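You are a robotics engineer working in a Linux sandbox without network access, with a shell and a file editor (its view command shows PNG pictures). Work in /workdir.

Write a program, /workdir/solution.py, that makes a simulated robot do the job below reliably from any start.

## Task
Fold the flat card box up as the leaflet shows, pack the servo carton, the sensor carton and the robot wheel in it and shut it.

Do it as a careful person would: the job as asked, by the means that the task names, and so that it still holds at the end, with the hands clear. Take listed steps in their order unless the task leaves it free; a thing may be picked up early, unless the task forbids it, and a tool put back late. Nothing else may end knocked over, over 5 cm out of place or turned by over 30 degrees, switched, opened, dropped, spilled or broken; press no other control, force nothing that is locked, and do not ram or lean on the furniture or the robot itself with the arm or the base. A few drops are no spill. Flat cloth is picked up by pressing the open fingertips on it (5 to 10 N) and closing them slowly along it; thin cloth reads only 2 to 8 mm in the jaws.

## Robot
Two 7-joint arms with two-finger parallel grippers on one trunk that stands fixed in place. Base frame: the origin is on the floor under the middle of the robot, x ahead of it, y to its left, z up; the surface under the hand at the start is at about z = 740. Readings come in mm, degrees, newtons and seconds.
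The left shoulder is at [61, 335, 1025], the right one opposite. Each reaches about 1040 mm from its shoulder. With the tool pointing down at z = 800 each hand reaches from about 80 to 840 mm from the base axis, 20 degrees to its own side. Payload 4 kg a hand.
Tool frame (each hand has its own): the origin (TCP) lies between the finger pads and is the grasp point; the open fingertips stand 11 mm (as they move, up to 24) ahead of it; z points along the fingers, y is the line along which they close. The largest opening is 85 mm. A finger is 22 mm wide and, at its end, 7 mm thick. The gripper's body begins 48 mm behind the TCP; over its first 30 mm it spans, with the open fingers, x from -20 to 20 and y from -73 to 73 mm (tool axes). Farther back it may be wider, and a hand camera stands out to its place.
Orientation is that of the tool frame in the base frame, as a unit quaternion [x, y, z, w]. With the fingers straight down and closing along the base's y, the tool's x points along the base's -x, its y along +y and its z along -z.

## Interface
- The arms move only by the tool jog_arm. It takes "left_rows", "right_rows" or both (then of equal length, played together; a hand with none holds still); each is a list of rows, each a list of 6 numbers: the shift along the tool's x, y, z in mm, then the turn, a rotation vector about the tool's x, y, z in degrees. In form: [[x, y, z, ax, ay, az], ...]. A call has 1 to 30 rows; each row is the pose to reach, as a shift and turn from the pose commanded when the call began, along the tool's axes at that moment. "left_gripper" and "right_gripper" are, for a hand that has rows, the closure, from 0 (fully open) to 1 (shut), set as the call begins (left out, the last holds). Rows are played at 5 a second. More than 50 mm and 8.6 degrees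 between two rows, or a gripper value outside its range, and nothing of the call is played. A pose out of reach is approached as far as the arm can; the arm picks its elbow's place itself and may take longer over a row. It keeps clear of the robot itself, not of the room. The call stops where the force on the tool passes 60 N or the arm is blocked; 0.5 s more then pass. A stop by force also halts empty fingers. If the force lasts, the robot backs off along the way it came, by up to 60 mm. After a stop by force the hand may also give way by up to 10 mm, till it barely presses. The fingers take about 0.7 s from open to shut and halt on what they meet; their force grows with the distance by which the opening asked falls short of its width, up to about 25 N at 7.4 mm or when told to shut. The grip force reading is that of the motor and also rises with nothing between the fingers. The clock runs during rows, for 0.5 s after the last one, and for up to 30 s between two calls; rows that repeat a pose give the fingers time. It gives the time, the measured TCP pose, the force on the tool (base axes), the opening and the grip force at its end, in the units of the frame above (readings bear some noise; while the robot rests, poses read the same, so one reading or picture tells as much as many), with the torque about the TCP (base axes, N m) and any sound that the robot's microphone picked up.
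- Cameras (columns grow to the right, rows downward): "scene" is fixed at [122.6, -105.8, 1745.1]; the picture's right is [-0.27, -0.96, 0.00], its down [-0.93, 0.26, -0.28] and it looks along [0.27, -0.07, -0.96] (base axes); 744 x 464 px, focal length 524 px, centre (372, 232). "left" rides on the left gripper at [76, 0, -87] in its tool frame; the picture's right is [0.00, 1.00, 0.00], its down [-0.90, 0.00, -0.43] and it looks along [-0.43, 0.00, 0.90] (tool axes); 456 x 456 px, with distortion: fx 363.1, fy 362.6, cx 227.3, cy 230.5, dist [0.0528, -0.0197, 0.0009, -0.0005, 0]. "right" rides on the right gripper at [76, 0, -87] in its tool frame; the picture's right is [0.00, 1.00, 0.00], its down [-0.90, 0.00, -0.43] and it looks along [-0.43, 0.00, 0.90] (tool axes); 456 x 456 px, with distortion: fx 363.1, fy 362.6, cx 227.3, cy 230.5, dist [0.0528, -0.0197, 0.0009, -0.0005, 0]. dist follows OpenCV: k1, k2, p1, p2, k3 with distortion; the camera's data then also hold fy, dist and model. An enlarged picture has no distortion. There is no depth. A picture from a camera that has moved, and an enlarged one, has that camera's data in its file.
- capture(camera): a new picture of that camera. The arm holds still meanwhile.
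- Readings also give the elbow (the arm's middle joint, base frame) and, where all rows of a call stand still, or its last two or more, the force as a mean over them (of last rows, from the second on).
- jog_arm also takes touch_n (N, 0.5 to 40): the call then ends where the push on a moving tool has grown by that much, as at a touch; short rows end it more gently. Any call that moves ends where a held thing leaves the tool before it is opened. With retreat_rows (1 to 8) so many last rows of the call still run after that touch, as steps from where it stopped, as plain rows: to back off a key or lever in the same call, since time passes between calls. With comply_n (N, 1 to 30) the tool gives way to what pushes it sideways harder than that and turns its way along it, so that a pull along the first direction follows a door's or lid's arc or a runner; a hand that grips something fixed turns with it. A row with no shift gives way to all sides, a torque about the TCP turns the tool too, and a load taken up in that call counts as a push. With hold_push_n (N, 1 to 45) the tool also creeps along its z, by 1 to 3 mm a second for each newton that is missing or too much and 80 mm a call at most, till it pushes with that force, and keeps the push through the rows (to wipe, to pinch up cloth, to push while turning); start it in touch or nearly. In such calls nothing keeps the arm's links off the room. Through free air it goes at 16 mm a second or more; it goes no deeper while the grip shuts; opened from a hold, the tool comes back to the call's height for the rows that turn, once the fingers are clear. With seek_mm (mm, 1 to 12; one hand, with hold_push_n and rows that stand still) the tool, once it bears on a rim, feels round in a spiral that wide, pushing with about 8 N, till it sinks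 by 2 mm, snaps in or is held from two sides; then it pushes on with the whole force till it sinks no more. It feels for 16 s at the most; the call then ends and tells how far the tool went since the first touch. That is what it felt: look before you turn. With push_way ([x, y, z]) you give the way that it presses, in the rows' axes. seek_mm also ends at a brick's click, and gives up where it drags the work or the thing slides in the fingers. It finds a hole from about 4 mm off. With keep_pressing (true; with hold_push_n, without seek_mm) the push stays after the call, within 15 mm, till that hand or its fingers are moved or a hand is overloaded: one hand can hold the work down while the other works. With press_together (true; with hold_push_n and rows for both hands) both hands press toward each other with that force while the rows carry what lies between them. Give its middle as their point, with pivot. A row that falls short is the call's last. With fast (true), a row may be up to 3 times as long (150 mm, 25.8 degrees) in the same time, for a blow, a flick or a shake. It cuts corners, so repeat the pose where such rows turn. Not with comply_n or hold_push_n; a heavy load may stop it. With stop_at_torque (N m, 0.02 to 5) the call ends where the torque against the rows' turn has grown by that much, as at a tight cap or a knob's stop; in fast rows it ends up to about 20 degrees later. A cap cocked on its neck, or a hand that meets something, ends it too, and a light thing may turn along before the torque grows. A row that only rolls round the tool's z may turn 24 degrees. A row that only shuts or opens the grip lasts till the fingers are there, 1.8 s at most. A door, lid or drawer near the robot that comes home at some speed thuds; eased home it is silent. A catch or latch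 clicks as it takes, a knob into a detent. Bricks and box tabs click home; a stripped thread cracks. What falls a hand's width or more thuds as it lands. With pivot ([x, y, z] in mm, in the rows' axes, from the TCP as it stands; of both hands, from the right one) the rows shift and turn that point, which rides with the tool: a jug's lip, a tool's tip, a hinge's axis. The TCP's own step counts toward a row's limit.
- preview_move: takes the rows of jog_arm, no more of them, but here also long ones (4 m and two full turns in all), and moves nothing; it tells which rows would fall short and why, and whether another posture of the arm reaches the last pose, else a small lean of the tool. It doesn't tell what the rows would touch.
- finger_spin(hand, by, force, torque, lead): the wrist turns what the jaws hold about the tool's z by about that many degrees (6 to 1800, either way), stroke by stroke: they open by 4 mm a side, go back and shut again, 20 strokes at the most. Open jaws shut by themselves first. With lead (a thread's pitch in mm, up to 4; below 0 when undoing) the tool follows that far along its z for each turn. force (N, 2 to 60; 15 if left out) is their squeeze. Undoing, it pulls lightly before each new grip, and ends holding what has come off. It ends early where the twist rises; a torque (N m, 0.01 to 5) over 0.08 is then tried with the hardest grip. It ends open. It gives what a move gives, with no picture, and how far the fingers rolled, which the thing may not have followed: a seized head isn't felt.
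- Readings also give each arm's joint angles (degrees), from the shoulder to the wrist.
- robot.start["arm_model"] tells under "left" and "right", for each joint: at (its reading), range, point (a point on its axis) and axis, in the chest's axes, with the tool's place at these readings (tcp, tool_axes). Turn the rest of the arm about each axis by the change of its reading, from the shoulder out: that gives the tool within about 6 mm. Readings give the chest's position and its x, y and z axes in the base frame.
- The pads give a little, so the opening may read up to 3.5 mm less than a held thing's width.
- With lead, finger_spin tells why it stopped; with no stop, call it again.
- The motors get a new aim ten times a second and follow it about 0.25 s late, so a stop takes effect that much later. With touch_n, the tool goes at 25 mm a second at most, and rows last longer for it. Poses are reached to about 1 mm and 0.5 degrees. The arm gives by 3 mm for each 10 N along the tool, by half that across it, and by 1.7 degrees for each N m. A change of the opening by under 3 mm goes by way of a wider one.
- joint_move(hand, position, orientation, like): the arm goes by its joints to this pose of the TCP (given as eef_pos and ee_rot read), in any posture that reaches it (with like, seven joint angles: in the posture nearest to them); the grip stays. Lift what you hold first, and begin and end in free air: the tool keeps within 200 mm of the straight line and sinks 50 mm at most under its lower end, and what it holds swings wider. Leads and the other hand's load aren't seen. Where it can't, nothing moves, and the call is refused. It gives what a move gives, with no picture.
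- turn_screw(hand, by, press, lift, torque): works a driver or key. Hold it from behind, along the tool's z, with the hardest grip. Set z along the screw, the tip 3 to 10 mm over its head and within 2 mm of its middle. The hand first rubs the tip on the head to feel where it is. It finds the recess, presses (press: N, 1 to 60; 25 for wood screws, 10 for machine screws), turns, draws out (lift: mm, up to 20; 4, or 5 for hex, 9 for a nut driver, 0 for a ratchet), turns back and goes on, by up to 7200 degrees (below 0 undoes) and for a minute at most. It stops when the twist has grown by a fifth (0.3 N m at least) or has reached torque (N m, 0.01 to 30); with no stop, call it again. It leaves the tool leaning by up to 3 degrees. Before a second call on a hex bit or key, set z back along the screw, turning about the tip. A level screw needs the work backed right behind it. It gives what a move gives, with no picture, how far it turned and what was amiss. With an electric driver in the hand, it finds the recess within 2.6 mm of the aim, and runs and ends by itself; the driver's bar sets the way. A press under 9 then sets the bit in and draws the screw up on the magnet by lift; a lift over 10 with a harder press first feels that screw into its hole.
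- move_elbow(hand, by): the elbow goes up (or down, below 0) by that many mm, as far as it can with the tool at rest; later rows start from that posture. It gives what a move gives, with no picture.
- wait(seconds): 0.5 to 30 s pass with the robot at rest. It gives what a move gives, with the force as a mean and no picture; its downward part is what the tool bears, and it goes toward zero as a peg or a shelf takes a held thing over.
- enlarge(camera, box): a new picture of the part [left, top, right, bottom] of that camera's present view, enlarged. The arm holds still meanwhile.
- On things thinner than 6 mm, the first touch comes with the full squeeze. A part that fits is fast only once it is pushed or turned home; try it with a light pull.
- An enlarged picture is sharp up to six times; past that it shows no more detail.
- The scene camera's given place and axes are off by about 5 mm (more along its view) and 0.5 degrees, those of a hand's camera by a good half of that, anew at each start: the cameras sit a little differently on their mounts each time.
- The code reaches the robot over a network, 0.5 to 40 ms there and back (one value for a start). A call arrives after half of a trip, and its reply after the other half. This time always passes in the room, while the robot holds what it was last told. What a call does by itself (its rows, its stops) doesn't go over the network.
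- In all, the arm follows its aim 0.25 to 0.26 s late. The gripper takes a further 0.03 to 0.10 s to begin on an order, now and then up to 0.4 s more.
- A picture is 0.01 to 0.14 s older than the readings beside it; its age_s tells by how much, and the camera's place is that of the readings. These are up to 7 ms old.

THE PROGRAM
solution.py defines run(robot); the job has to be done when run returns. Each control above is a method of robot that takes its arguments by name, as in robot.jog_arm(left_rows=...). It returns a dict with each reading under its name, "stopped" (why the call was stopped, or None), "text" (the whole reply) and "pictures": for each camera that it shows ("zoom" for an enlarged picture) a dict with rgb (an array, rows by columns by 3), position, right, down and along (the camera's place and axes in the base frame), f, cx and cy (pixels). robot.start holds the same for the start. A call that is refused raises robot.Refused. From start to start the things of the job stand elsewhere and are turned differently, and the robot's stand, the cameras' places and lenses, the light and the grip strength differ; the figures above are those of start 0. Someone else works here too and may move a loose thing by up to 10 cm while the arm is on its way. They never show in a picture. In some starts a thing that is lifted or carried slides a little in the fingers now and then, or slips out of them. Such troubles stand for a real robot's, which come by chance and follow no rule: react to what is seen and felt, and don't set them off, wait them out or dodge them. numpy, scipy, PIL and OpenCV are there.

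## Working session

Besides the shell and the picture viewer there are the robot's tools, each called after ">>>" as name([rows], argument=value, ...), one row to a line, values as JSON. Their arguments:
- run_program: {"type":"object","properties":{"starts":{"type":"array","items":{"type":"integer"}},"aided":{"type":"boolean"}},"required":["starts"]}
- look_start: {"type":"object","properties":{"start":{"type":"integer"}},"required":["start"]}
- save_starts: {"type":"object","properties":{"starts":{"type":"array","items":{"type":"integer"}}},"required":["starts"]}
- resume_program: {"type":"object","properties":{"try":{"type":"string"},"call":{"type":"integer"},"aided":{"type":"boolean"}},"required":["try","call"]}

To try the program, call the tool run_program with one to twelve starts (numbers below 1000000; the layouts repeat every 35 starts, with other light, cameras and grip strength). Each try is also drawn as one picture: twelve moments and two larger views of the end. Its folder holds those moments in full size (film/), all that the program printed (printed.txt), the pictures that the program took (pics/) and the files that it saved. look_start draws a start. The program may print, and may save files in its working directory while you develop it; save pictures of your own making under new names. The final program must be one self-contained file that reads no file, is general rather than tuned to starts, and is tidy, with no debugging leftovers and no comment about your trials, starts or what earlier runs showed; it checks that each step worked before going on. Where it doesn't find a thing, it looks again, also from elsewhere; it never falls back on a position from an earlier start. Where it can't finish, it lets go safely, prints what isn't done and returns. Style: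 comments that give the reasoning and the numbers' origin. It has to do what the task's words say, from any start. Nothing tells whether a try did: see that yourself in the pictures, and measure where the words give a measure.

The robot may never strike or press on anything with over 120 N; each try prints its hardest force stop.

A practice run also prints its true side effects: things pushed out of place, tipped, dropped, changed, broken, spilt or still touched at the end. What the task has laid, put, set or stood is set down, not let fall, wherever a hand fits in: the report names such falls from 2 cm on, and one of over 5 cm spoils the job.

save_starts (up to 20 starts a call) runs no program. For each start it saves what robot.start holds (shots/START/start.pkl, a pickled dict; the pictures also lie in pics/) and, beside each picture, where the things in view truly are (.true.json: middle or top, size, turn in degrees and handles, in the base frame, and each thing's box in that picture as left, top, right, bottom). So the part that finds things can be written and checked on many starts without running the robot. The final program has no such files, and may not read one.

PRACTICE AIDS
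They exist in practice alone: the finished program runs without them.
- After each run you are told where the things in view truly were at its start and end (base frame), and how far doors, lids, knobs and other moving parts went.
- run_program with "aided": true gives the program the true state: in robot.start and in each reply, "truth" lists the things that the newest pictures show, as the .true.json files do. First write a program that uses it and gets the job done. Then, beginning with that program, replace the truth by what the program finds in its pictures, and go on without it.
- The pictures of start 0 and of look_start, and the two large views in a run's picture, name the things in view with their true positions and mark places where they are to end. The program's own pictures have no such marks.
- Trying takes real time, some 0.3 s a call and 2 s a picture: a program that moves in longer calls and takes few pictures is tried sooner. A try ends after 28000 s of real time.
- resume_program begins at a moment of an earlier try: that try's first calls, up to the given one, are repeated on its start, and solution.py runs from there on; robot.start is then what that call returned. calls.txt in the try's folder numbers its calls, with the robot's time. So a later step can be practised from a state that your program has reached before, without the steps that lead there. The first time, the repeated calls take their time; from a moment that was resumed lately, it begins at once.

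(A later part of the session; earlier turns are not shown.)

```bash
cd /workdir && cat p/h_fold.py
```

```text
# ---------------------------------------------------------------- folding

NEAR, FAR, FRONT, BACK = vec(1, 0), vec(-1, 0), vec(0, -1), vec(0, 1)
HOME = {"left": (0, -100), "right": (0, 230)}  # each camera sees its half of the box from here
ON_CARD = 2.2       # what a fingertip pressed on the card reads
TABLE_FRICTION = 0.35  # of the card, measured by dragging it
HOLD_FORCE = 35.0   # with that friction it bears the push of a prying finger
# A crease yields to 4.3 N at the panel's edge; a finger's friction of 0.57 needs 8 N for that.
PRY_FORCE = 12.0
SLIDE_FORCE = 18.0
JAM_FORCE = 30.0    # no crease takes more than 21 N


class Folder:
    """Both hands' work on the box. Places are in the box frame."""

    def __init__(self, scene):
        self.scene, self.arms = scene, scene.arms
        self.seen = True  # whether the box has been looked at since it was last touched

    @property
    def box(self):
        return self.scene.box

    # ---- ways to move

    def tip(self, x, y, z, camera, lean=0.0, edge=0, load=(0, 0, 0), aside=(0, 0)):
        """The shut fingertip at a place, the camera on one side, the hand leaning to that side.

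        edge +1 steers the tip's edge on the camera's side and -1 the other one, not its middle.
        aside is a further lean, by (x, y) degrees.
        """
        axes = self.box.axes
        return Spot(self.box.origin + axes @ (x, y, z), axes @ pointing_down(camera, camera * lean + aside),
                    vec(edge * TIP_HALF, 0, TIP), axes @ load)

    def lead(self, name, *spots, most=JAM_FORCE, **options):
        """Lead one hand through spots; at the end it may feel at most this much beyond their load."""
        self.arms.move(**options, **{name: spots})
        if np.linalg.norm(self.arms[name].force) - np.linalg.norm(spots[-1].load) > most:
            raise Snag(f"the card has jammed against the {name} hand")

    def stand_by(self, left=FRONT, right=BACK):
        self.arms.hover(left=self.tip(*HOME["left"], LOOK_HEIGHT - TIP, left),
                        right=self.tip(*HOME["right"], LOOK_HEIGHT - TIP, right))

    @contextmanager
    def pinned(self, name, x, y, camera, lean=0.0, z=ON_CARD, force=HOLD_FORCE, aside=(0, 0)):
        """Hold the card down with one hand. It loads and unloads in place, so as not to drag it."""
        def at(height, load=0.0):
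            along_finger = np.tan(np.radians(camera * lean + aside)) * (height - z)
            return self.tip(*((x, y) + along_finger), height, camera, lean, int(lean > 0), (0, 0, load), aside)

        self.lead(name, at(z + 12))
        try:
            self.lead(name, at(z), at(z, force), speed=35, dwell=0.4)
            if self.arms[name].force[2] < 0.6 * force:
                raise Snag(f"the {name} hand does not bear on the card")
            yield
        finally:
            self.lead(name, at(z), at(z + 8), speed=50, most=np.inf)
            self.lead(name, at(max(ABOVE, z + 12)))

    def stroke(self, hinge, way):
        """Spots for a finger that works a panel from outside: (mm out from the crease, height)."""
        def at(out, z, lean=0.0, push=0.0):
            return self.tip(*(hinge + way * out), z, way, lean, edge=-1, load=(*(way * push), 0))
        return at

    def pry(self, name, hinge, way, length):
        """Raise a flat panel's edge by friction, so far that it stays off the table.

        Gives the crease's place as the finger has felt it.
        """
        at, low = self.stroke(hinge, way), -2.0  # poses are good to 1 mm, so this is on the table
        self.lead(name, at(length + 5, ABOVE), at(length + 5, 8))
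        self.lead(name, at(length + 5, low), speed=25)
        for _ in range(3):
            spot = at(length, low, push=PRY_FORCE)
            self.lead(name, spot, speed=25, dwell=0.4)
            hand, outward = self.arms[name], self.box.axes @ (*way, 0)
            hinge = hinge + way * ((hand.pose[0] + hand.pose[1] @ spot.point - spot.place) @ outward)
            at = self.stroke(hinge, way)
            if hand.force @ outward > 0.75 * PRY_FORCE:
                break
        else:
            raise Snag("the finger does not find the card's edge")
        # As yet only the tip's corner bears on the edge, and it would slip over a steep panel. After
        # a small lift the creases' friction keeps the edge 1 to 3 mm up, against the finger's face.
        self.lead(name, at(length, 6, push=PRY_FORCE), at(length + 4, 6), speed=20)
        self.lead(name, at(length + 4, low), speed=25)
        self.lead(name, at(length, low, push=PRY_FORCE), speed=25)
        self.lead(name, *[at(*length * heading(angle), push=PRY_FORCE) for angle in (4, 10, 20, 30)],
                  at(*length * heading(40), push=PRY_FORCE - 3), speed=length / 5 + 5, dwell=0.4)
        self.lead(name, at(*length * heading(25)), at(length + 6, length / 5), speed=40)
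        return hinge

    def bend(self, name, panel, hinge, way, length, over, dwell):
        """Fold a panel of the flat card up and on to the angle over, and let it spring back."""
        if self.box.state[panel] < 8:
            hinge = self.pry(name, hinge, way, length)
        else:
            self.lead(name, self.stroke(hinge, way)(length + 6, ABOVE))
        at = self.stroke(hinge, way)
        # The tip goes under the raised edge and pushes the panel upright with its face. Leaning
        # out by 10 degrees keeps the finger's thicker link off the card.
        self.lead(name, at(length + 6, 3), speed=60)
        path = [at(length - 6, 3), *[at(*(length * heading(angle) - (6, 10)), lean) for angle, lean in ((25, 2), (35, 5), (45, 10))],
                at(0, 24, 10)]
        for angle in np.linspace(100, over, 7):  # then it presses on the panel 8 mm inside its edge
            c, s = heading(angle)
            path.append(at((length - 8) * c + 1.5 * s - 2, min(1.5 + (length - 8) * s - 1.5 * c, 24 + (angle - 90) / 3),
                           min(10, (180 - angle) / 3)))
        self.lead(name, *path, speed=28, dwell=dwell)  # a crease sets more while it is held
        self.lead(name, at(-15, 32, 10), at(30, 32, 10), at(30, ABOVE), speed=75)

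    def inspect(self, *goals):
        """Look at the box from right over it; a second time if it has moved, to miss nothing."""
        angles = {name: self.box.state[name] for goal in goals for name in goal}
        for _ in range(2):
            before = self.box.pose
            self.box.state.update(angles)
            self.stand_by()
            self.scene.look(*goals)
            if gap(self.box.pose, before) < 12:
                break
        self.seen = True

    def work(self, action, slack, *goals):
        """Do a step of the leaflet and check it. The first crease of each goal is the one judged."""
        def pending():
            return [name for name, angle in (next(iter(goal.items())) for goal in goals)
                    if abs(self.box.state[name] - angle) > slack]

        if not self.seen:
            self.inspect(*goals)
        if pending():
            self.seen = False
            try:
                action(pending())
            finally:
                self.inspect(*goals)
        if pending():
            raise Snag(", ".join(f"the {name} is at {self.box.state[name]:.0f} degrees" for name in pending()))

    # ---- bringing the blank to its place

    def slide(self, poses, tips):
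        """Drag the blank with two fingertips; they grip it better than the table does."""
        def spots(pose, z, press=0.0, before=None):
            """Both fingertips at a pose of the blank; friction holds them back toward the pose before."""
            places = np.insert(placed(tips, pose), 2, TABLE_Z + z, axis=1)
            back = placed(tips, pose if before is None else before) - places[:, :2]
            drag = TABLE_FRICTION * back / np.maximum(np.linalg.norm(back, axis=1, keepdims=True), 0.5)
            return {name: Spot(place, self.arms[name].upright(place + (0, 0, TIP), yaw), vec(0, 0, TIP), press * vec(*pull, 1))
                    for name, yaw, place, pull in zip(("left", "right"), (90, -90), places, drag)}

        def through(*stops, **options):
            self.arms.move(**options, **{name: [stop[name] for stop in stops] for name in stops[0]})

        self.arms.hover(**spots(poses[0], LOOK_HEIGHT - TIP))
        self.scene.look()
        if np.linalg.norm(placed(tips, self.box.pose) - placed(tips, poses[0]), axis=1).max() > 12:
            return  # it has been moved; the way has to be planned anew
        through(spots(poses[0], 14), width=0)
        through(spots(poses[0], ON_CARD), spots(poses[0], ON_CARD, SLIDE_FORCE), speed=35, dwell=0.2)
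        try:
            self.box.state.update(zip(("x", "y", "yaw"), poses[-1]))
            through(*[spots(pose, ON_CARD, SLIDE_FORCE, before) for before, pose in zip(poses, poses[1:])],
                    speed=35, dwell=0.4)  # much faster and they skid
            through(spots(poses[-1], ON_CARD), spots(poses[-1], 10), speed=25)
        finally:
            self.arms.hover(**spots(poses[-1], LOOK_HEIGHT - TIP))
            self.scene.look()

    def calibrate(self):
        """See the flat blank from two sides with each camera, which fixes it and the mounts to 1 mm."""
        self.stand_by()
        views = self.scene.look()
        self.stand_by(NEAR, FAR)
        if fit_box(self.box, views + [self.arms.view(name) for name in HOME], calibrate=True) < GOOD_FIT:
            raise Snag("the pictures of the blank do not agree")

    # ---- the leaflet's steps

    def fold_pair(self, pending, kind, crease, y, length, over):
        """Fold the sides or the wings. The other hand holds in line with the push, or the card spins."""
        self.stand_by(NEAR, FAR)
        for folder, holder, way, side, end in (("left", "right", NEAR, "near", BACK), ("right", "left", FAR, "far", FRONT)):
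            if f"{side} {kind}" in pending:
                # The holder leans toward its own shoulder, which keeps the forearms apart; its
                # tip then stands on a corner, 2 mm lower than its middle.
                hold, aside = way[0] * (30 - crease), 15 * end
                self.arms.move(width=0, **{folder: [self.tip(way[0] * (crease + length + 16), y, 140, way)],
                                           holder: [self.tip(hold, y + 35 * end[1], 140, -way, aside=aside)]})
                with self.pinned(holder, hold, y, -way, z=ON_CARD + 2, aside=aside):
                    self.bend(folder, f"{side} {kind}", vec(way[0] * crease, y), way, length, over, dwell=4)

    def fold_sides(self):
        # Bent to 165 degrees a side springs back to 90; its ears meet the floor and are bent outward.
        self.work(lambda pending: self.fold_pair(pending, "side", HALF_WIDTH, 0, WALL, 165), 20,
                  *[{f"{side} side": 90, f"{side} front ear": -35, f"{side} back ear": -35} for side in ("near", "far")])

    @contextmanager
    def floor_pinned(self, left=FRONT):
        """The right hand holds the floor, leaning out of the way of the left one at the front."""
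        self.stand_by(left)
        self.lead("right", self.tip(0, 60, 100, BACK, 25, edge=1), width=0)
        with self.pinned("right", 0, 60, BACK, 25):
            yield

    def lean_sides(self, sides, start, end):
        """Push sides with a finger that goes from x = start to end. Their creases' friction lets
        them stay anywhere between about 80 and 91 degrees."""
        with self.floor_pinned():
            for sx in (1 if side.startswith("near") else -1 for side in sides):
                above, clear, pushed = (self.tip(sx * x, -45, z, FRONT) for x, z in ((start, ABOVE), (start, 32), (end, 32)))
                self.lead("left", above, clear, speed=150, width=0, most=8)
                self.lead("left", pushed, speed=30, dwell=0.6)
                self.lead("left", clear, above, speed=75)

    def sweep_ears(self, name, camera, pending):
        """Lead a finger round each ear's crease, 38 mm out, from outside it to 170 degrees."""
        for side, sx in (("near", 1), ("far", -1)):
            def at(angle, z=22.0):
                c, s = heading(angle)
                along, normal = vec(-sx * s, camera[1] * c), vec(sx * c, camera[1] * s)
                finger = CARD / 2 + FINGER_THICKNESS * abs(c) + TIP_HALF * abs(s)
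                return self.tip(*(vec(sx * (HALF_WIDTH + CARD / 2), camera[1] * EAR_CREASE) + 38 * along + finger * normal), z, camera)

            if any(ear.startswith(side) for ear in pending):  # an ear gives way to 3 N
                self.lead(name, at(-70, ABOVE), at(-70), speed=125, most=8)
                self.lead(name, *map(at, range(-55, 171, 15)), speed=60, dwell=2, most=10)
                self.lead(name, *map(at, range(140, 59, -20)), at(60, ABOVE), speed=125)

    def fold_ears(self):
        def action(pending):
            # A side has to lean out a little, or its ears' lower corners dig into the card below.
            upright = [side for side in ("near side", "far side") if self.box.state[side] > 85]
            if upright:
                self.lean_sides(upright, 60, 88)
            self.stand_by()
            for end, folder, holder, camera, y, lean, force in (("back", "right", "left", BACK, -120, 15, 25),
                                                                ("front", "left", "right", FRONT, 60, 25, HOLD_FORCE)):
                ears = [ear for ear in pending if end in ear]
                if ears:
                    self.arms.move(width=0, **{folder: [self.tip(0, camera[1] * 140, 100, camera)],
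                                               holder: [self.tip(0, y, 100, -camera, lean, edge=1)]})
                    with self.pinned(holder, 0, y, -camera, lean, force=force):
                        self.sweep_ears(folder, camera, ears)

        self.work(action, 30, *[{f"{side} {end} ear": 88, f"{side} side": 80} for side in ("near", "far") for end in ("front", "back")])

    def square_sides(self):
        """Stand the sides upright again; while they lean out, the ears' tops would jam the front wall."""
        self.work(lambda sides: self.lean_sides(sides, 126, 100), 4, {"near side": 91}, {"far side": 91})

    def roll_front(self):
        """Raise the front wall and roll its top and the inner wall over the ears."""
        def action(_):
            hinge, length = vec(0, -HALF_DEPTH), FRONT_EDGE - HALF_DEPTH
            with self.floor_pinned():
                self.lead("left", self.stroke(hinge, FRONT)(length + 6, 120), width=0)
                if self.box.state["front wall"] < 8:
                    hinge = self.pry("left", hinge, FRONT, length)
                at = self.stroke(hinge, FRONT)
                self.lead("left", at(length + 6, 5), speed=80)
                self.lead("left", at(length - 6, 5), *[at(*(length * heading(angle) - (5, 15)), lean) for angle, lean
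                                                       in ((20, 2), (30, 5), (45, 10), (60, 10), (75, 10))], at(0, 93, 5), speed=40)
                # This path stays on the inner wall as it swings down, until the tabs meet the floor.
                self.lead("left", *[at(*point) for point in ((-15, 91), (-32, 86), (-42, 76), (-48, 66), (-52, 56), (-54, 46),
                                                             (-54, 36), (-50, 26), (-51, 16), (-47, 6), (-42, 6))], speed=22, dwell=1.5)
                self.lead("left", at(-46, 20), at(-42, 110), speed=50)

        self.work(action, 15, {"front wall": 52, "wall top": 57, "inner wall": 35})

    def lock_front(self):
        """Pinch the inner wall against the front wall, then press the tabs down into their slots."""
        def jaws(width, *points, **options):
            """Lead the outer finger's pad through (y, z, lean toward the front)."""
            self.lead("left", *[self.tip(0, y, z, FAR)._replace(axes=self.box.axes @ pointing_down(FAR, FRONT * lean),
                                                                point=vec(0, -width / 2, fingertips_ahead(width)))
                                for y, z, lean in points], width=width, **options)

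        def action(_):
            self.arms.heard = ""
            with self.floor_pinned(FAR):
                # The jaws straddle the roll, stand the front wall up, and turn upright as they come
                # down, so that the inner finger wipes the inner wall down to the floor.
                jaws(58, (-160, 90, 30), (-150, 50, 52), (-122, 36, 52), speed=150)
                try:
                    jaws(52, (-100, 40, 50), (-79, 42, 50), speed=30, dwell=0.2)
                    jaws(35, (-79, 45, 45), dwell=0.4)
                    jaws(35, (-79, 43, 20), (-79, 30, 17), (-79, 20, 10), (-80, 10, 4), (-81, 4, 0), speed=20, dwell=0.4)
                    jaws(0, (-72, 6, 0), speed=15, dwell=0.8)
                    jaws(0, (-78, 7, 0), speed=15, dwell=1.5)
                    if self.arms["left"].width > 13:  # three layers of card are 9 to 10 mm
                        raise Snag("the inner wall is not home")
                finally:
                    self.arms.stay("left", width=min(self.arms["left"].width + 20, OPENING), dwell=0.6)
                    self.lead("left", self.tip(0, -78, 110, FAR), speed=100)
                for x in (0, 50, -50):
                    if x == 0 or self.arms.heard.count("click") < 2:
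                        self.lead("left", self.tip(x, -75, ABOVE, FAR), width=0, dwell=0.4)
                        with self.pinned("left", x, -75, FAR, z=WALL_TOP - 1, force=22):
                            pass

        self.work(action, 8, {"front wall": 90, "wall top": 90, "inner wall": 90})

    def on_tray(self, tilt, y, z):
        """Where a point (y, z) of the tray is when that is rocked back by tilt."""
        c, s = heading(tilt)
        y, z = y - HALF_DEPTH, z - CARD / 2
        return HALF_DEPTH + y * c + z * s, CARD / 2 - y * s + z * c

    def raise_back(self):
        """Bend the back wall up against the tray. Pulling at the lid would bend the lid's own
        crease instead, so the wall is held flat and the tray is tipped up to it."""
        def at(tilt, out=0.0):
            return self.tip(0, *self.on_tray(tilt, -HALF_DEPTH - CARD / 2 - out, 22), FRONT, edge=-1)

        def action(_):
            self.stand_by()
            start = self.box.state["tilt"]
            self.arms.move(width=0, left=[self.tip(0, -100, 160, FRONT)], right=[self.tip(0, 112, 100, BACK, 35, edge=1)])
            with self.pinned("right", 0, 112, BACK, 35):
                self.lead("left", at(start, 8))
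                self.lead("left", at(start, -7), speed=25, dwell=0.2)  # the arm's give makes that about 7 N
                self.lead("left", *[at(tilt, -7) for tilt in (3, 8, 15, 22, 30, 40, 50, 60, 70, 80, 88, 92) if tilt > start],
                          speed=60, dwell=1.5)
                self.lead("left", *[at(tilt, -6) for tilt in (85, 75, 65, 55, 47)], at(47, 25), speed=75)

        self.work(action, 12, {"back wall": 32, "tilt": 32})

    def fold_wings(self):
        # Bent flat they rest at 98 degrees, leaning in far enough to pass inside the sides.
        self.work(lambda pending: self.fold_pair(pending, "wing", LID_HALF_WIDTH, 215, WING, 180), 12,
                  {"near wing": 98}, {"far wing": 98}, {"back wall": 32, "tilt": 32})

    def fold_flap(self):
        """The flap is left at about 70 degrees: its spring against the inner wall keeps the lid shut."""
        def action(_):
            self.stand_by()
            self.arms.move(width=0, left=[self.tip(0, 180, 170, FRONT)], right=[self.tip(0, FLAP_CREASE + FLAP + 16, 170, BACK)])
            with self.pinned("left", 0, 180, FRONT):
                self.bend("right", "flap", vec(0, FLAP_CREASE), BACK, FLAP, 120, dwell=3)

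        self.work(action, 15, {"flap": 69}, {"back wall": 32, "tilt": 32})

    def lower_tray(self):
        """Rock the box onto its floor again, which lifts the lid off the table."""
        def action(_):
            self.stand_by()
            tilts = np.linspace(self.box.state["tilt"], 0, 5)
            path = [self.tip(0, *self.on_tray(tilt, -80, WALL_TOP + 1), FRONT) for tilt in tilts]
            self.lead("left", path[0]._replace(place=path[0].place + (0, 0, 30)), width=0)
            self.lead("left", *path, speed=50, dwell=0.6)

        self.work(action, 5, {"tilt": 0, "back wall": 30})

    def shut_lid(self):
        def on_lid(opening, radius):
            """The right fingertip on the lid, when that is open by so many degrees."""
            c, s = heading(opening)
            return self.tip(0, HALF_DEPTH - radius * c + 1.5 * s, WALL + 1.5 + radius * s + 1.5 * c, BACK, 25, edge=-1)

        def behind(angle, radius, offset):
            """The same fingertip behind the back wall and the lid, while they swing up as one."""
            return self.tip(0, *((HALF_DEPTH, 1.5) + radius * heading(angle) + offset), BACK, 25, edge=-1)

        def tucker(y, z):
            return self.tip(0, y, z, FRONT, 15, edge=-1)

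        def action(_):
            self.stand_by()
            start = self.box.state["back wall"] - 4
            self.arms.move(width=0, left=[self.tip(0, -78, 90, FRONT, 40, edge=1)],
                           right=[self.tip(0, 300, 220, BACK, 25, edge=-1), behind(start, 207, (14, -14))])
            # The left hand holds the front wall until the flap comes near it.
            with self.pinned("left", 0, -78, FRONT, 40, z=WALL_TOP - 1, force=25):
                self.lead("right", *[behind(angle, 207, (-9, -14)) for angle in (26, 35, 45, 55, 65) if angle > start], speed=75)
                self.lead("right", *[behind(*point, (1.5, 0)) for point in ((72, 175), (80, 155), (90, 135))], speed=60)
                self.lead("right", *[on_lid(*point) for point in ((75, 75), (60, 65), (48, 55), (35, 48))], speed=40)
            self.lead("left", self.tip(0, -135, 100, FRONT, 40, edge=1), speed=100)
            # With the lid 20 degrees open it pushes the flap in past the inner wall, and goes down with it.
            self.arms.move(speed=40, left=[tucker(-110, 105)], right=[on_lid(20, 45)])
            self.lead("left", tucker(-80, 97), tucker(-70, 88), tucker(-63, 84), speed=30, dwell=0.2)
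            self.arms.move(speed=20, dwell=0.2, left=[tucker(-68, 64)], right=[on_lid(9, 45)])
            self.lead("left", tucker(-85, 70), tucker(-90, 120), speed=60)
            self.arms.move(speed=40, left=[self.tip(0, -72, 110, FRONT)], right=[on_lid(0, 45)])
            # The tip spans the lid's end and the wall's top, so the lid stops flush with that.
            self.lead("left", self.tip(0, -72, WALL_TOP, FRONT), self.tip(0, -72, WALL_TOP, FRONT, load=(0, 0, 12)), speed=30, dwell=6)
            self.arms.move(speed=50, left=[self.tip(0, -72, 90, FRONT)], right=[on_lid(40, 50)])

        self.work(action, 8, {"lid": 90, "back wall": 90, "flap": 88})
```

```bash
cd /workdir && cat p/g_carry.py p/i_run.py; cat w/mk.sh; cat w/dev.py
```

```text
# ---------------------------------------------------------------- carrying the parts

GRIP_HEIGHT = 29.0  # TCP over what a part lies on: the fingertips stay 7 mm above that
SAG = 20.0  # a part can slide down this far before it leaves the fingers
# Places on the box's floor. The wings come down at x = +-80 and the flap at y = -68, and there has
# to be room for a finger on both sides of each part.
SLOTS = {"servo carton": (-34, -30), "sensor carton": (38, -28), WHEEL: (0, 38)}


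class Carrier:
    """The left hand's work with the parts. A grasp is a pose (x, y, yaw of the hand's camera)."""

    def __init__(self, scene):
        self.scene, self.arms, self.hand = scene, scene.arms, scene.arms["left"]
        self.span = OPENING     # of the part that is being handled, between the jaws
        self.unsettled = set()  # parts that have been taken up and not yet set down properly

    def at(self, grasp, height):
        place = vec(grasp[0], grasp[1], TABLE_Z + height)
        return Spot(place, self.hand.upright(place, grasp[2]))

    def here(self):
        return vec(*self.hand.aim[0][:2], self.hand.camera_yaw)

    def in_aisle(self, grasp):
        """The hand comes to things beside the leaflet straight from the front, and leaves so too."""
        return vec(min(grasp[0], self.scene.table.aisle), *grasp[1:])

    def withdraw(self):
        self.arms.lift(HOVER)
        self.arms.move(left=[self.at(self.in_aisle(self.here()), LOOK_HEIGHT)])

    def sees(self, name):
        self.arms.stay("left", width=OPENING)
        return name in self.scene.note_parts([self.arms.view("left")])

    def holds(self):
        return abs(self.hand.width - self.span) < 5  # the pads give by up to 3.5 mm

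    def planned_grasp(self, name):
        flaws, yaw, self.span = self.scene.table.best_grasp(name, self.scene.parts)
        if flaws == np.inf:
            raise Snag(f"the {name} lies too near a wall of the box")
        return vec(*self.scene.parts[name][:2], yaw)

    def approach(self, name):
        """Come over a part and see it there, since it may have been moved; gives the grasp."""
        for _ in range(3):
            planned = self.planned_grasp(name)
            self.withdraw()
            if self.arms["right"].aim[0][1] > planned[1] - 180:  # the other hand would be in the way
                self.scene.look_from(*LOOKOUTS[2])
            self.arms.swing("left", self.at(self.in_aisle(planned), LOOK_HEIGHT))
            self.arms.move(width=OPENING, left=[self.at(planned, HOVER)])
            if not self.sees(name):
                self.withdraw()
                self.scene.search_part(name)
                continue
            x, y, yaw = self.scene.parts[name]
            twist = 0 if name == WHEEL else wrap(4 * (yaw - planned[2])) / 4
            if np.hypot(x - planned[0], y - planned[1]) < 10 and abs(twist) < 15:
                return vec(x, y, planned[2] + twist)
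        raise Snag(f"the {name} is not where it was seen")

    def take(self, name, grasp):
        self.arms.move(width=self.span + GRASP_SLACK, left=[self.at(grasp, GRIP_HEIGHT + WALL_TOP)])
        self.arms.move(touch=4, left=[self.at(grasp, GRIP_HEIGHT)])
        if self.hand.pose[0][2] > TABLE_Z + GRIP_HEIGHT + 8:  # the pads would have less than 5 mm of it
            raise Snag(f"the fingers met something beside the {name}")
        self.arms.stay("left", width=0, dwell=0.8)
        if not self.holds():
            raise Snag(f"the fingers missed the {name}")
        self.unsettled.add(name)

    def carry(self, name, start, goal):
        corners = [start, self.in_aisle(start), self.in_aisle(goal), goal]
        route = np.concatenate([np.linspace(a, b, int(np.ceil(np.linalg.norm((b - a) * (1, 1, 5)) / 30)) + 1)[1:]
                                for a, b in zip(corners, corners[1:])])
        route = np.vstack([start, route])
        # The part goes just over whatever is within 90 mm of it, so that a slip is only a short fall.
        tops = np.concatenate([self.scene.box.edges()[:, 0]]
                              + [part_corners(other, pose) for other, pose in self.scene.parts.items() if other != name])
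        near = np.linalg.norm(route[:, None, :2] - tops[:, :2], axis=2) < 90
        clearance = SAG + np.where(near, tops[:, 2] - TABLE_Z, CARD).max(axis=1)
        self.arms.move(speed=160, carrying=True, left=[self.at(grasp, GRIP_HEIGHT + z) for grasp, z in zip(route, clearance)])
        if not self.holds():
            raise Snag(f"the {name} has slipped out")

    def set_down(self, name, grasp):
        self.arms.move(touch=3, carrying=True, left=[self.at(grasp, GRIP_HEIGHT - 6)])
        if self.hand.pose[0][2] > TABLE_Z + GRIP_HEIGHT + 18:
            raise Snag(f"the {name} has met something on its way down")
        self.unsettled.remove(name)

    def bring(self, name, choose_goal):
        """Take a part and set it down at choose_goal(grasp); if that fails, put it back."""
        try:
            grasp = self.approach(name)
            goal = choose_goal(grasp)
            self.take(name, grasp)
            try:
                self.carry(name, grasp, goal)
                self.set_down(name, goal)
            except Snag:
                if self.holds():
                    self.carry(name, vec(*self.here()[:2], goal[2] + wrap(self.here()[2] - goal[2])), grasp)
                    self.set_down(name, grasp)
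                raise
        finally:
            self.arms.stay("left", width=min(max(self.hand.width, self.span) + 10, OPENING), dwell=0.4)
            self.arms.lift(HOVER)
            seen = self.sees(name)
            self.withdraw()
        if not seen or np.linalg.norm(self.scene.parts[name][:2] - goal[:2]) > 12:
            raise Snag(f"the {name} does not lie where it should")

    def parking(self, name, swept, grasp):
        goal, flaws = self.scene.table.parking(name, self.span, self.scene.parts, swept, grasp[2])
        if flaws == np.inf:
            raise Snag(f"there is no room for the {name}")
        return goal

    def park(self, name, swept):
        self.bring(name, partial(self.parking, name, swept))

    def slot(self, name):
        return placed([SLOTS[name]], self.scene.box.pose)[0]

    def unpacked(self):
        """The parts that have not been set in their slots, the nearest first: it may be in another's."""
        distances = {name: np.linalg.norm(pose[:2] - self.slot(name)) for name, pose in self.scene.parts.items()}
        return sorted((name for name in PARTS if distances[name] > 12 or name in self.unsettled), key=distances.get)

    def pack(self, name):
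        """The fingers close across the box, so a carton's long side lies from front to back."""
        def choose_goal(grasp):
            if self.span != PARTS[name][1]:  # held by its ends, it first goes where its sides are free
                return self.parking(name, distance_to(on_map(self.scene.box.outlines())), grasp)
            yaws = wrap(self.scene.box.pose[2] + vec(90, -90))
            yaw = min(yaws, key=lambda yaw: abs(yaw - grasp[2]) + 360 * (yaw > GRASP_YAWS[1]))
            return vec(*self.slot(name), yaw)

        self.bring(name, choose_goal)


# ---------------------------------------------------------------- the job

GOES = 5  # at each step


def persist(what, step):
    """Try a step until it works; gives False if it never does."""
    for _ in range(GOES):
        try:
            step()
            return True
        except Snag as snag:
            print(f"Trying to {what}: {snag}.")
    return False


class Job:
    """The steps in their order, and what has to be put right between them."""

    def __init__(self, arms):
        self.scene = Scene(arms)
        self.carrier, self.folder = Carrier(self.scene), Folder(self.scene)
        self.work_place = None

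    def arrange(self, goal, margin):
        """Slide the box to the goal, and set aside each part that is within margin of its way."""
        scene, table = self.scene, self.scene.table
        for _ in range(18):  # a half turn takes five slides, and each part may have to move
            pose = scene.box.pose
            swept = table.swept(pose, goal)
            name = table.next_in_the_way(scene.parts, swept, margin)
            if name:
                self.carrier.park(name, swept)
            elif gap(pose, goal) > 8:
                self.folder.slide(*table.slide_step(pose, goal))
            else:
                return
        raise Snag("the box does not come to its place")

    def place_blank(self):
        self.work_place = self.scene.table.choose_work_place(self.scene.box.pose, self.scene.parts)
        self.arrange(self.work_place, 12)
        self.folder.calibrate()

    def make_room(self):
        """Put right what someone has moved. The box can be slid only while floor and lid lie flat."""
        box = self.scene.box
        if gap(box.pose, self.work_place) > 25 and not box.raised().keys() & {"floor", "lid"}:
            self.arrange(self.work_place, 12)
        else:
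            self.arrange(box.pose, 2)

    def fold(self, step):
        try:
            self.make_room()
        except Snag as snag:  # the step may work all the same
            print(f"Trying to make room: {snag}.")
        step()

    def pack(self):
        """Pack the parts one by one, looking at the box and at all of them in between."""
        for _ in range(3 * len(PARTS)):
            self.folder.inspect()
            if not self.carrier.unpacked():
                for name in PARTS.keys() - self.scene.in_sight:
                    self.carrier.approach(name)
            if not self.carrier.unpacked():
                return
            self.carrier.pack(self.carrier.unpacked()[0])
        raise Snag("the parts do not stay in the box")

    def steps(self):
        folder = self.folder
        leaflet = [("fold the sides up", folder.fold_sides),
                   ("fold the ears in", folder.fold_ears),
                   ("square the sides", folder.square_sides),
                   ("roll the front wall over", folder.roll_front),
                   ("lock the inner wall", folder.lock_front),
                   ("raise the back wall", folder.raise_back),
                   ("fold the wings in", folder.fold_wings),
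                   ("fold the flap in", folder.fold_flap)]
        return [("find the blank and the parts", self.scene.survey),
                ("place the blank", self.place_blank),
                *[(what, partial(self.fold, step)) for what, step in leaflet],
                ("set the tray on its floor", folder.lower_tray),
                ("pack the parts", self.pack),
                ("shut the lid", folder.shut_lid)]


def run(robot):
    arms = Arms(robot)
    steps = Job(arms).steps()
    while steps and persist(*steps[0]):
        steps.pop(0)
    persist("take the hands away", partial(arms.lift, HOVER))
    print("Not done: " + "; ".join(what for what, _ in steps) + "." if steps else "The box is folded, packed and shut.")
#!/bin/bash
# mk.sh final | mk.sh dev [STOP-prefix [TRY CALL]]
cd /workdir
if [ "$1" = final ]; then cat p/*.py > solution.py; else
if [ -n "$3" ]; then R="_RESUME=('$3',$4)"; else R="_RESUME=None"; fi
(cat p/*.py; echo; echo $R; echo "_STOP='$2'"; cat w/dev.py) > solution.py; fi
python3 -c "import ast;ast.parse(open('solution.py').read())"; python3 -m pyflakes solution.py 2>/dev/null | head

# ---- dev only
import pickle as _pk, traceback as _tb, sys as _sys, builtins as _bi, time as _tm
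np.set_printoptions(precision=1,suppress=True,linewidth=250)
_LOG=open('log.txt','w'); _S={'n':0,'truth':{},'quiet':bool(_RESUME),'scene':None,'t':0}
def _log(*a):
    if not _S['quiet']: _bi.print(*a,file=_LOG,flush=True)
def print(*a):
    _log('!!!',*a)
    if not _S['quiet']: _bi.print('#%d t%.0f'%(_S['n'],_S['t']),*a)
_NM={'left':'far','right':'near'}
def _name(k):
    w=k[14:].replace('lid wing','wing').replace('lid flap','flap').split(); return ' '.join(_NM.get(x,x) for x in w)
_sh=lambda k:''.join(w[0] for w in k.split())+('' if ' ' in k else k[1:3])
def _ang():
    T=_S['truth']; d={_name(k):t['now'] for k,t in T.items() if k.startswith('flat card box ') and 'now' in t}
    if 'flat card box' in T: d['tilt']=T['flat card box']['tilt']
    return d
def _tpose():
    b=_S['truth'].get('flat card box')
    if not b: return None
    t=b['tilt'] if _ang().get('back wall',0)>5 else 0
    return vec(*(vec(*b['centre'][:2])-heading(b['yaw']+90)*81.5*(1-np.cos(np.radians(t)))),b['yaw'])
class _Tape:
    def __init__(s,robot):
        s.r=robot; s.Refused=robot.Refused; s.log=[]; s.old=[]; s.start=robot.start; s.last={}
        if _RESUME:
            st,old=_pk.load(open('/workdir/runs/%s/tape.pkl'%_RESUME[0],'rb')); s.start=st; s.old=old[:_RESUME[1]]
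        for t in s.start.get('truth',[]): _S['truth'][t['name']]=t
    def __getattr__(s,name):
        def f(**k):
            i=len(s.log)
            if i<len(s.old):
                if s.old[i][0]!=name: _bi.print('TAPE MISMATCH',i+1,s.old[i][0],name)
                r=s.old[i][2]
                if i==len(s.old)-1: _S['quiet']=False
            else:
                try: r=getattr(s.r,name)(**k)
                except s.Refused as e: r=e
            s.log.append((name,k,r if isinstance(r,dict) else str(r))); _S['n']=len(s.log)
            if not isinstance(r,dict): _log('REFUSED',name,r); raise s.Refused(str(r))
            for t in r.get('truth',[]): _S['truth'][t['name']]=t
            if name!='capture': s.note(name,k,r)
            return r
        return f
    def note(s,name,k,r):
        fr=_sys._getframe(2); who=[]
        while fr:
            n=fr.f_code.co_name
            if n not in('call','play','move','lead','through','jaws','<lambda>','__enter__','__exit__','action','work','persist','run','_run') and len(who)<2 and not n.startswith('<'): who.append(n)
            fr=fr.f_back
        _S['t']=r['time']; out=['#%d t%.0f %s'%(_S['n'],r['time'],'<'.join(who))]
        sc=_S['scene']; p=sc.box.pose if sc and sc.box else None
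        B,O=(turn((0,0,1),p[2]),vec(p[0],p[1],740)) if p is not None else (np.eye(3),vec(0,0,740))
        for h in('left','right'):
            if h+'_rows' in k or k.get('hand')==h:
                R=Rotation.from_quat(r[h+'_ee_rot']).as_matrix(); F=np.array(r.get(h+'_mean force',r[h+'_ft_force']))
                out.append('%s%s F%s w%.0f'%(h[0].upper(),B.T@(np.array(r[h+'_eef_pos'])+24*R[:,2]-O),B.T@F,r[h+'_gripper_width']))
                if name=='joint_move': out.append(str(np.round(r[h+'_joint angles']).astype(int)))
        a={n:round(v) for n,v in _ang().items()}
        out+=['%s %d'%(_sh(n),v) for n,v in a.items() if v!=s.last.get(n,0)]; s.last=a
        tp=_tpose()
        if tp is not None and p is not None and np.abs(np.r_[tp[:2]-p[:2],wrap(tp[2]-p[2])]).max()>2: out.append('box%s'%np.r_[B[:2,:2].T@(tp[:2]-p[:2]),wrap(tp[2]-p[2])])
        out+=[l[:140] for l in r['text'].split('\n') if not l.startswith(('time','chest','left_','right_','left joints','right joints','truth','stops so far'))]
        _log(*out)
def _report(tag):
    sc=_S['scene']; b=sc.box
    if b is None: return
    a=_ang(); tp=_tpose(); T=_S['truth']
    err=np.r_[b.axes[:2,:2].T@(b.pose[:2]-tp[:2]),wrap(b.pose[2]-tp[2])] if tp is not None else ''
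    _log('==',tag,'pose',b.pose,'err',err,'q',_S.get('q'),' '.join('%s %.0f/%.0f'%(_sh(n),b.state[n],a.get(n,np.nan)) for n in b.state if n not in('x','y','yaw') and (abs(b.state[n])>1 or abs(a.get(n,0))>1.5)),
         *['%s%s'%(n[:3],p[:2]-T[n]['centre'][:2]) for n,p in sc.parts.items() if n in T and np.abs(p[:2]-T[n]['centre'][:2]).max()>2.5])
def _after(cls,m):
    f=getattr(cls,m)
    def g(self,*a,**k):
        _S['scene']=self if cls is Scene else self.scene
        try: return f(self,*a,**k)
        finally: _report(m)
    g.__name__='_run'; g.__code__=g.__code__.replace(co_name='_run'); setattr(cls,m,g)
for _c,_m in((Scene,'survey'),(Scene,'look'),(Folder,'calibrate'),(Carrier,'sees')): _after(_c,_m)
_LOOKS=[]; _lk=Scene.look
def _run(self,*goals):
    rec=dict(n=_S['n'],goals=goals,known=dict(self.box.state),mounts={k:v.copy() for k,v in self.arms.mounts.items()}); _LOOKS.append(rec)
    try: return _lk(self,*goals)
    finally: rec.update(truth=_ang(),tpose=_tpose(),est=dict(self.box.state))
Scene.look=_run
_fit=fit_box
def fit_box(*a,**k):
    q=_fit(*a,**k); _S['q']=round(q,2); return q
_persist=persist
def persist(what,step):
    _log('#####',what)
    if _STOP and what.startswith(_STOP): raise SystemExit
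    return _persist(what,step)
_run=run
def run(robot):
    t=_Tape(robot)
    try: _run(t)
    except SystemExit: pass
    except Exception: _bi.print(_tb.format_exc()[-900:]); _log(_tb.format_exc())
    finally: _pk.dump(_LOOKS,open('looks.pkl','wb')); _pk.dump((t.start,t.log),open('tape.pkl','wb')); _log('cpu',_tm.process_time())
```

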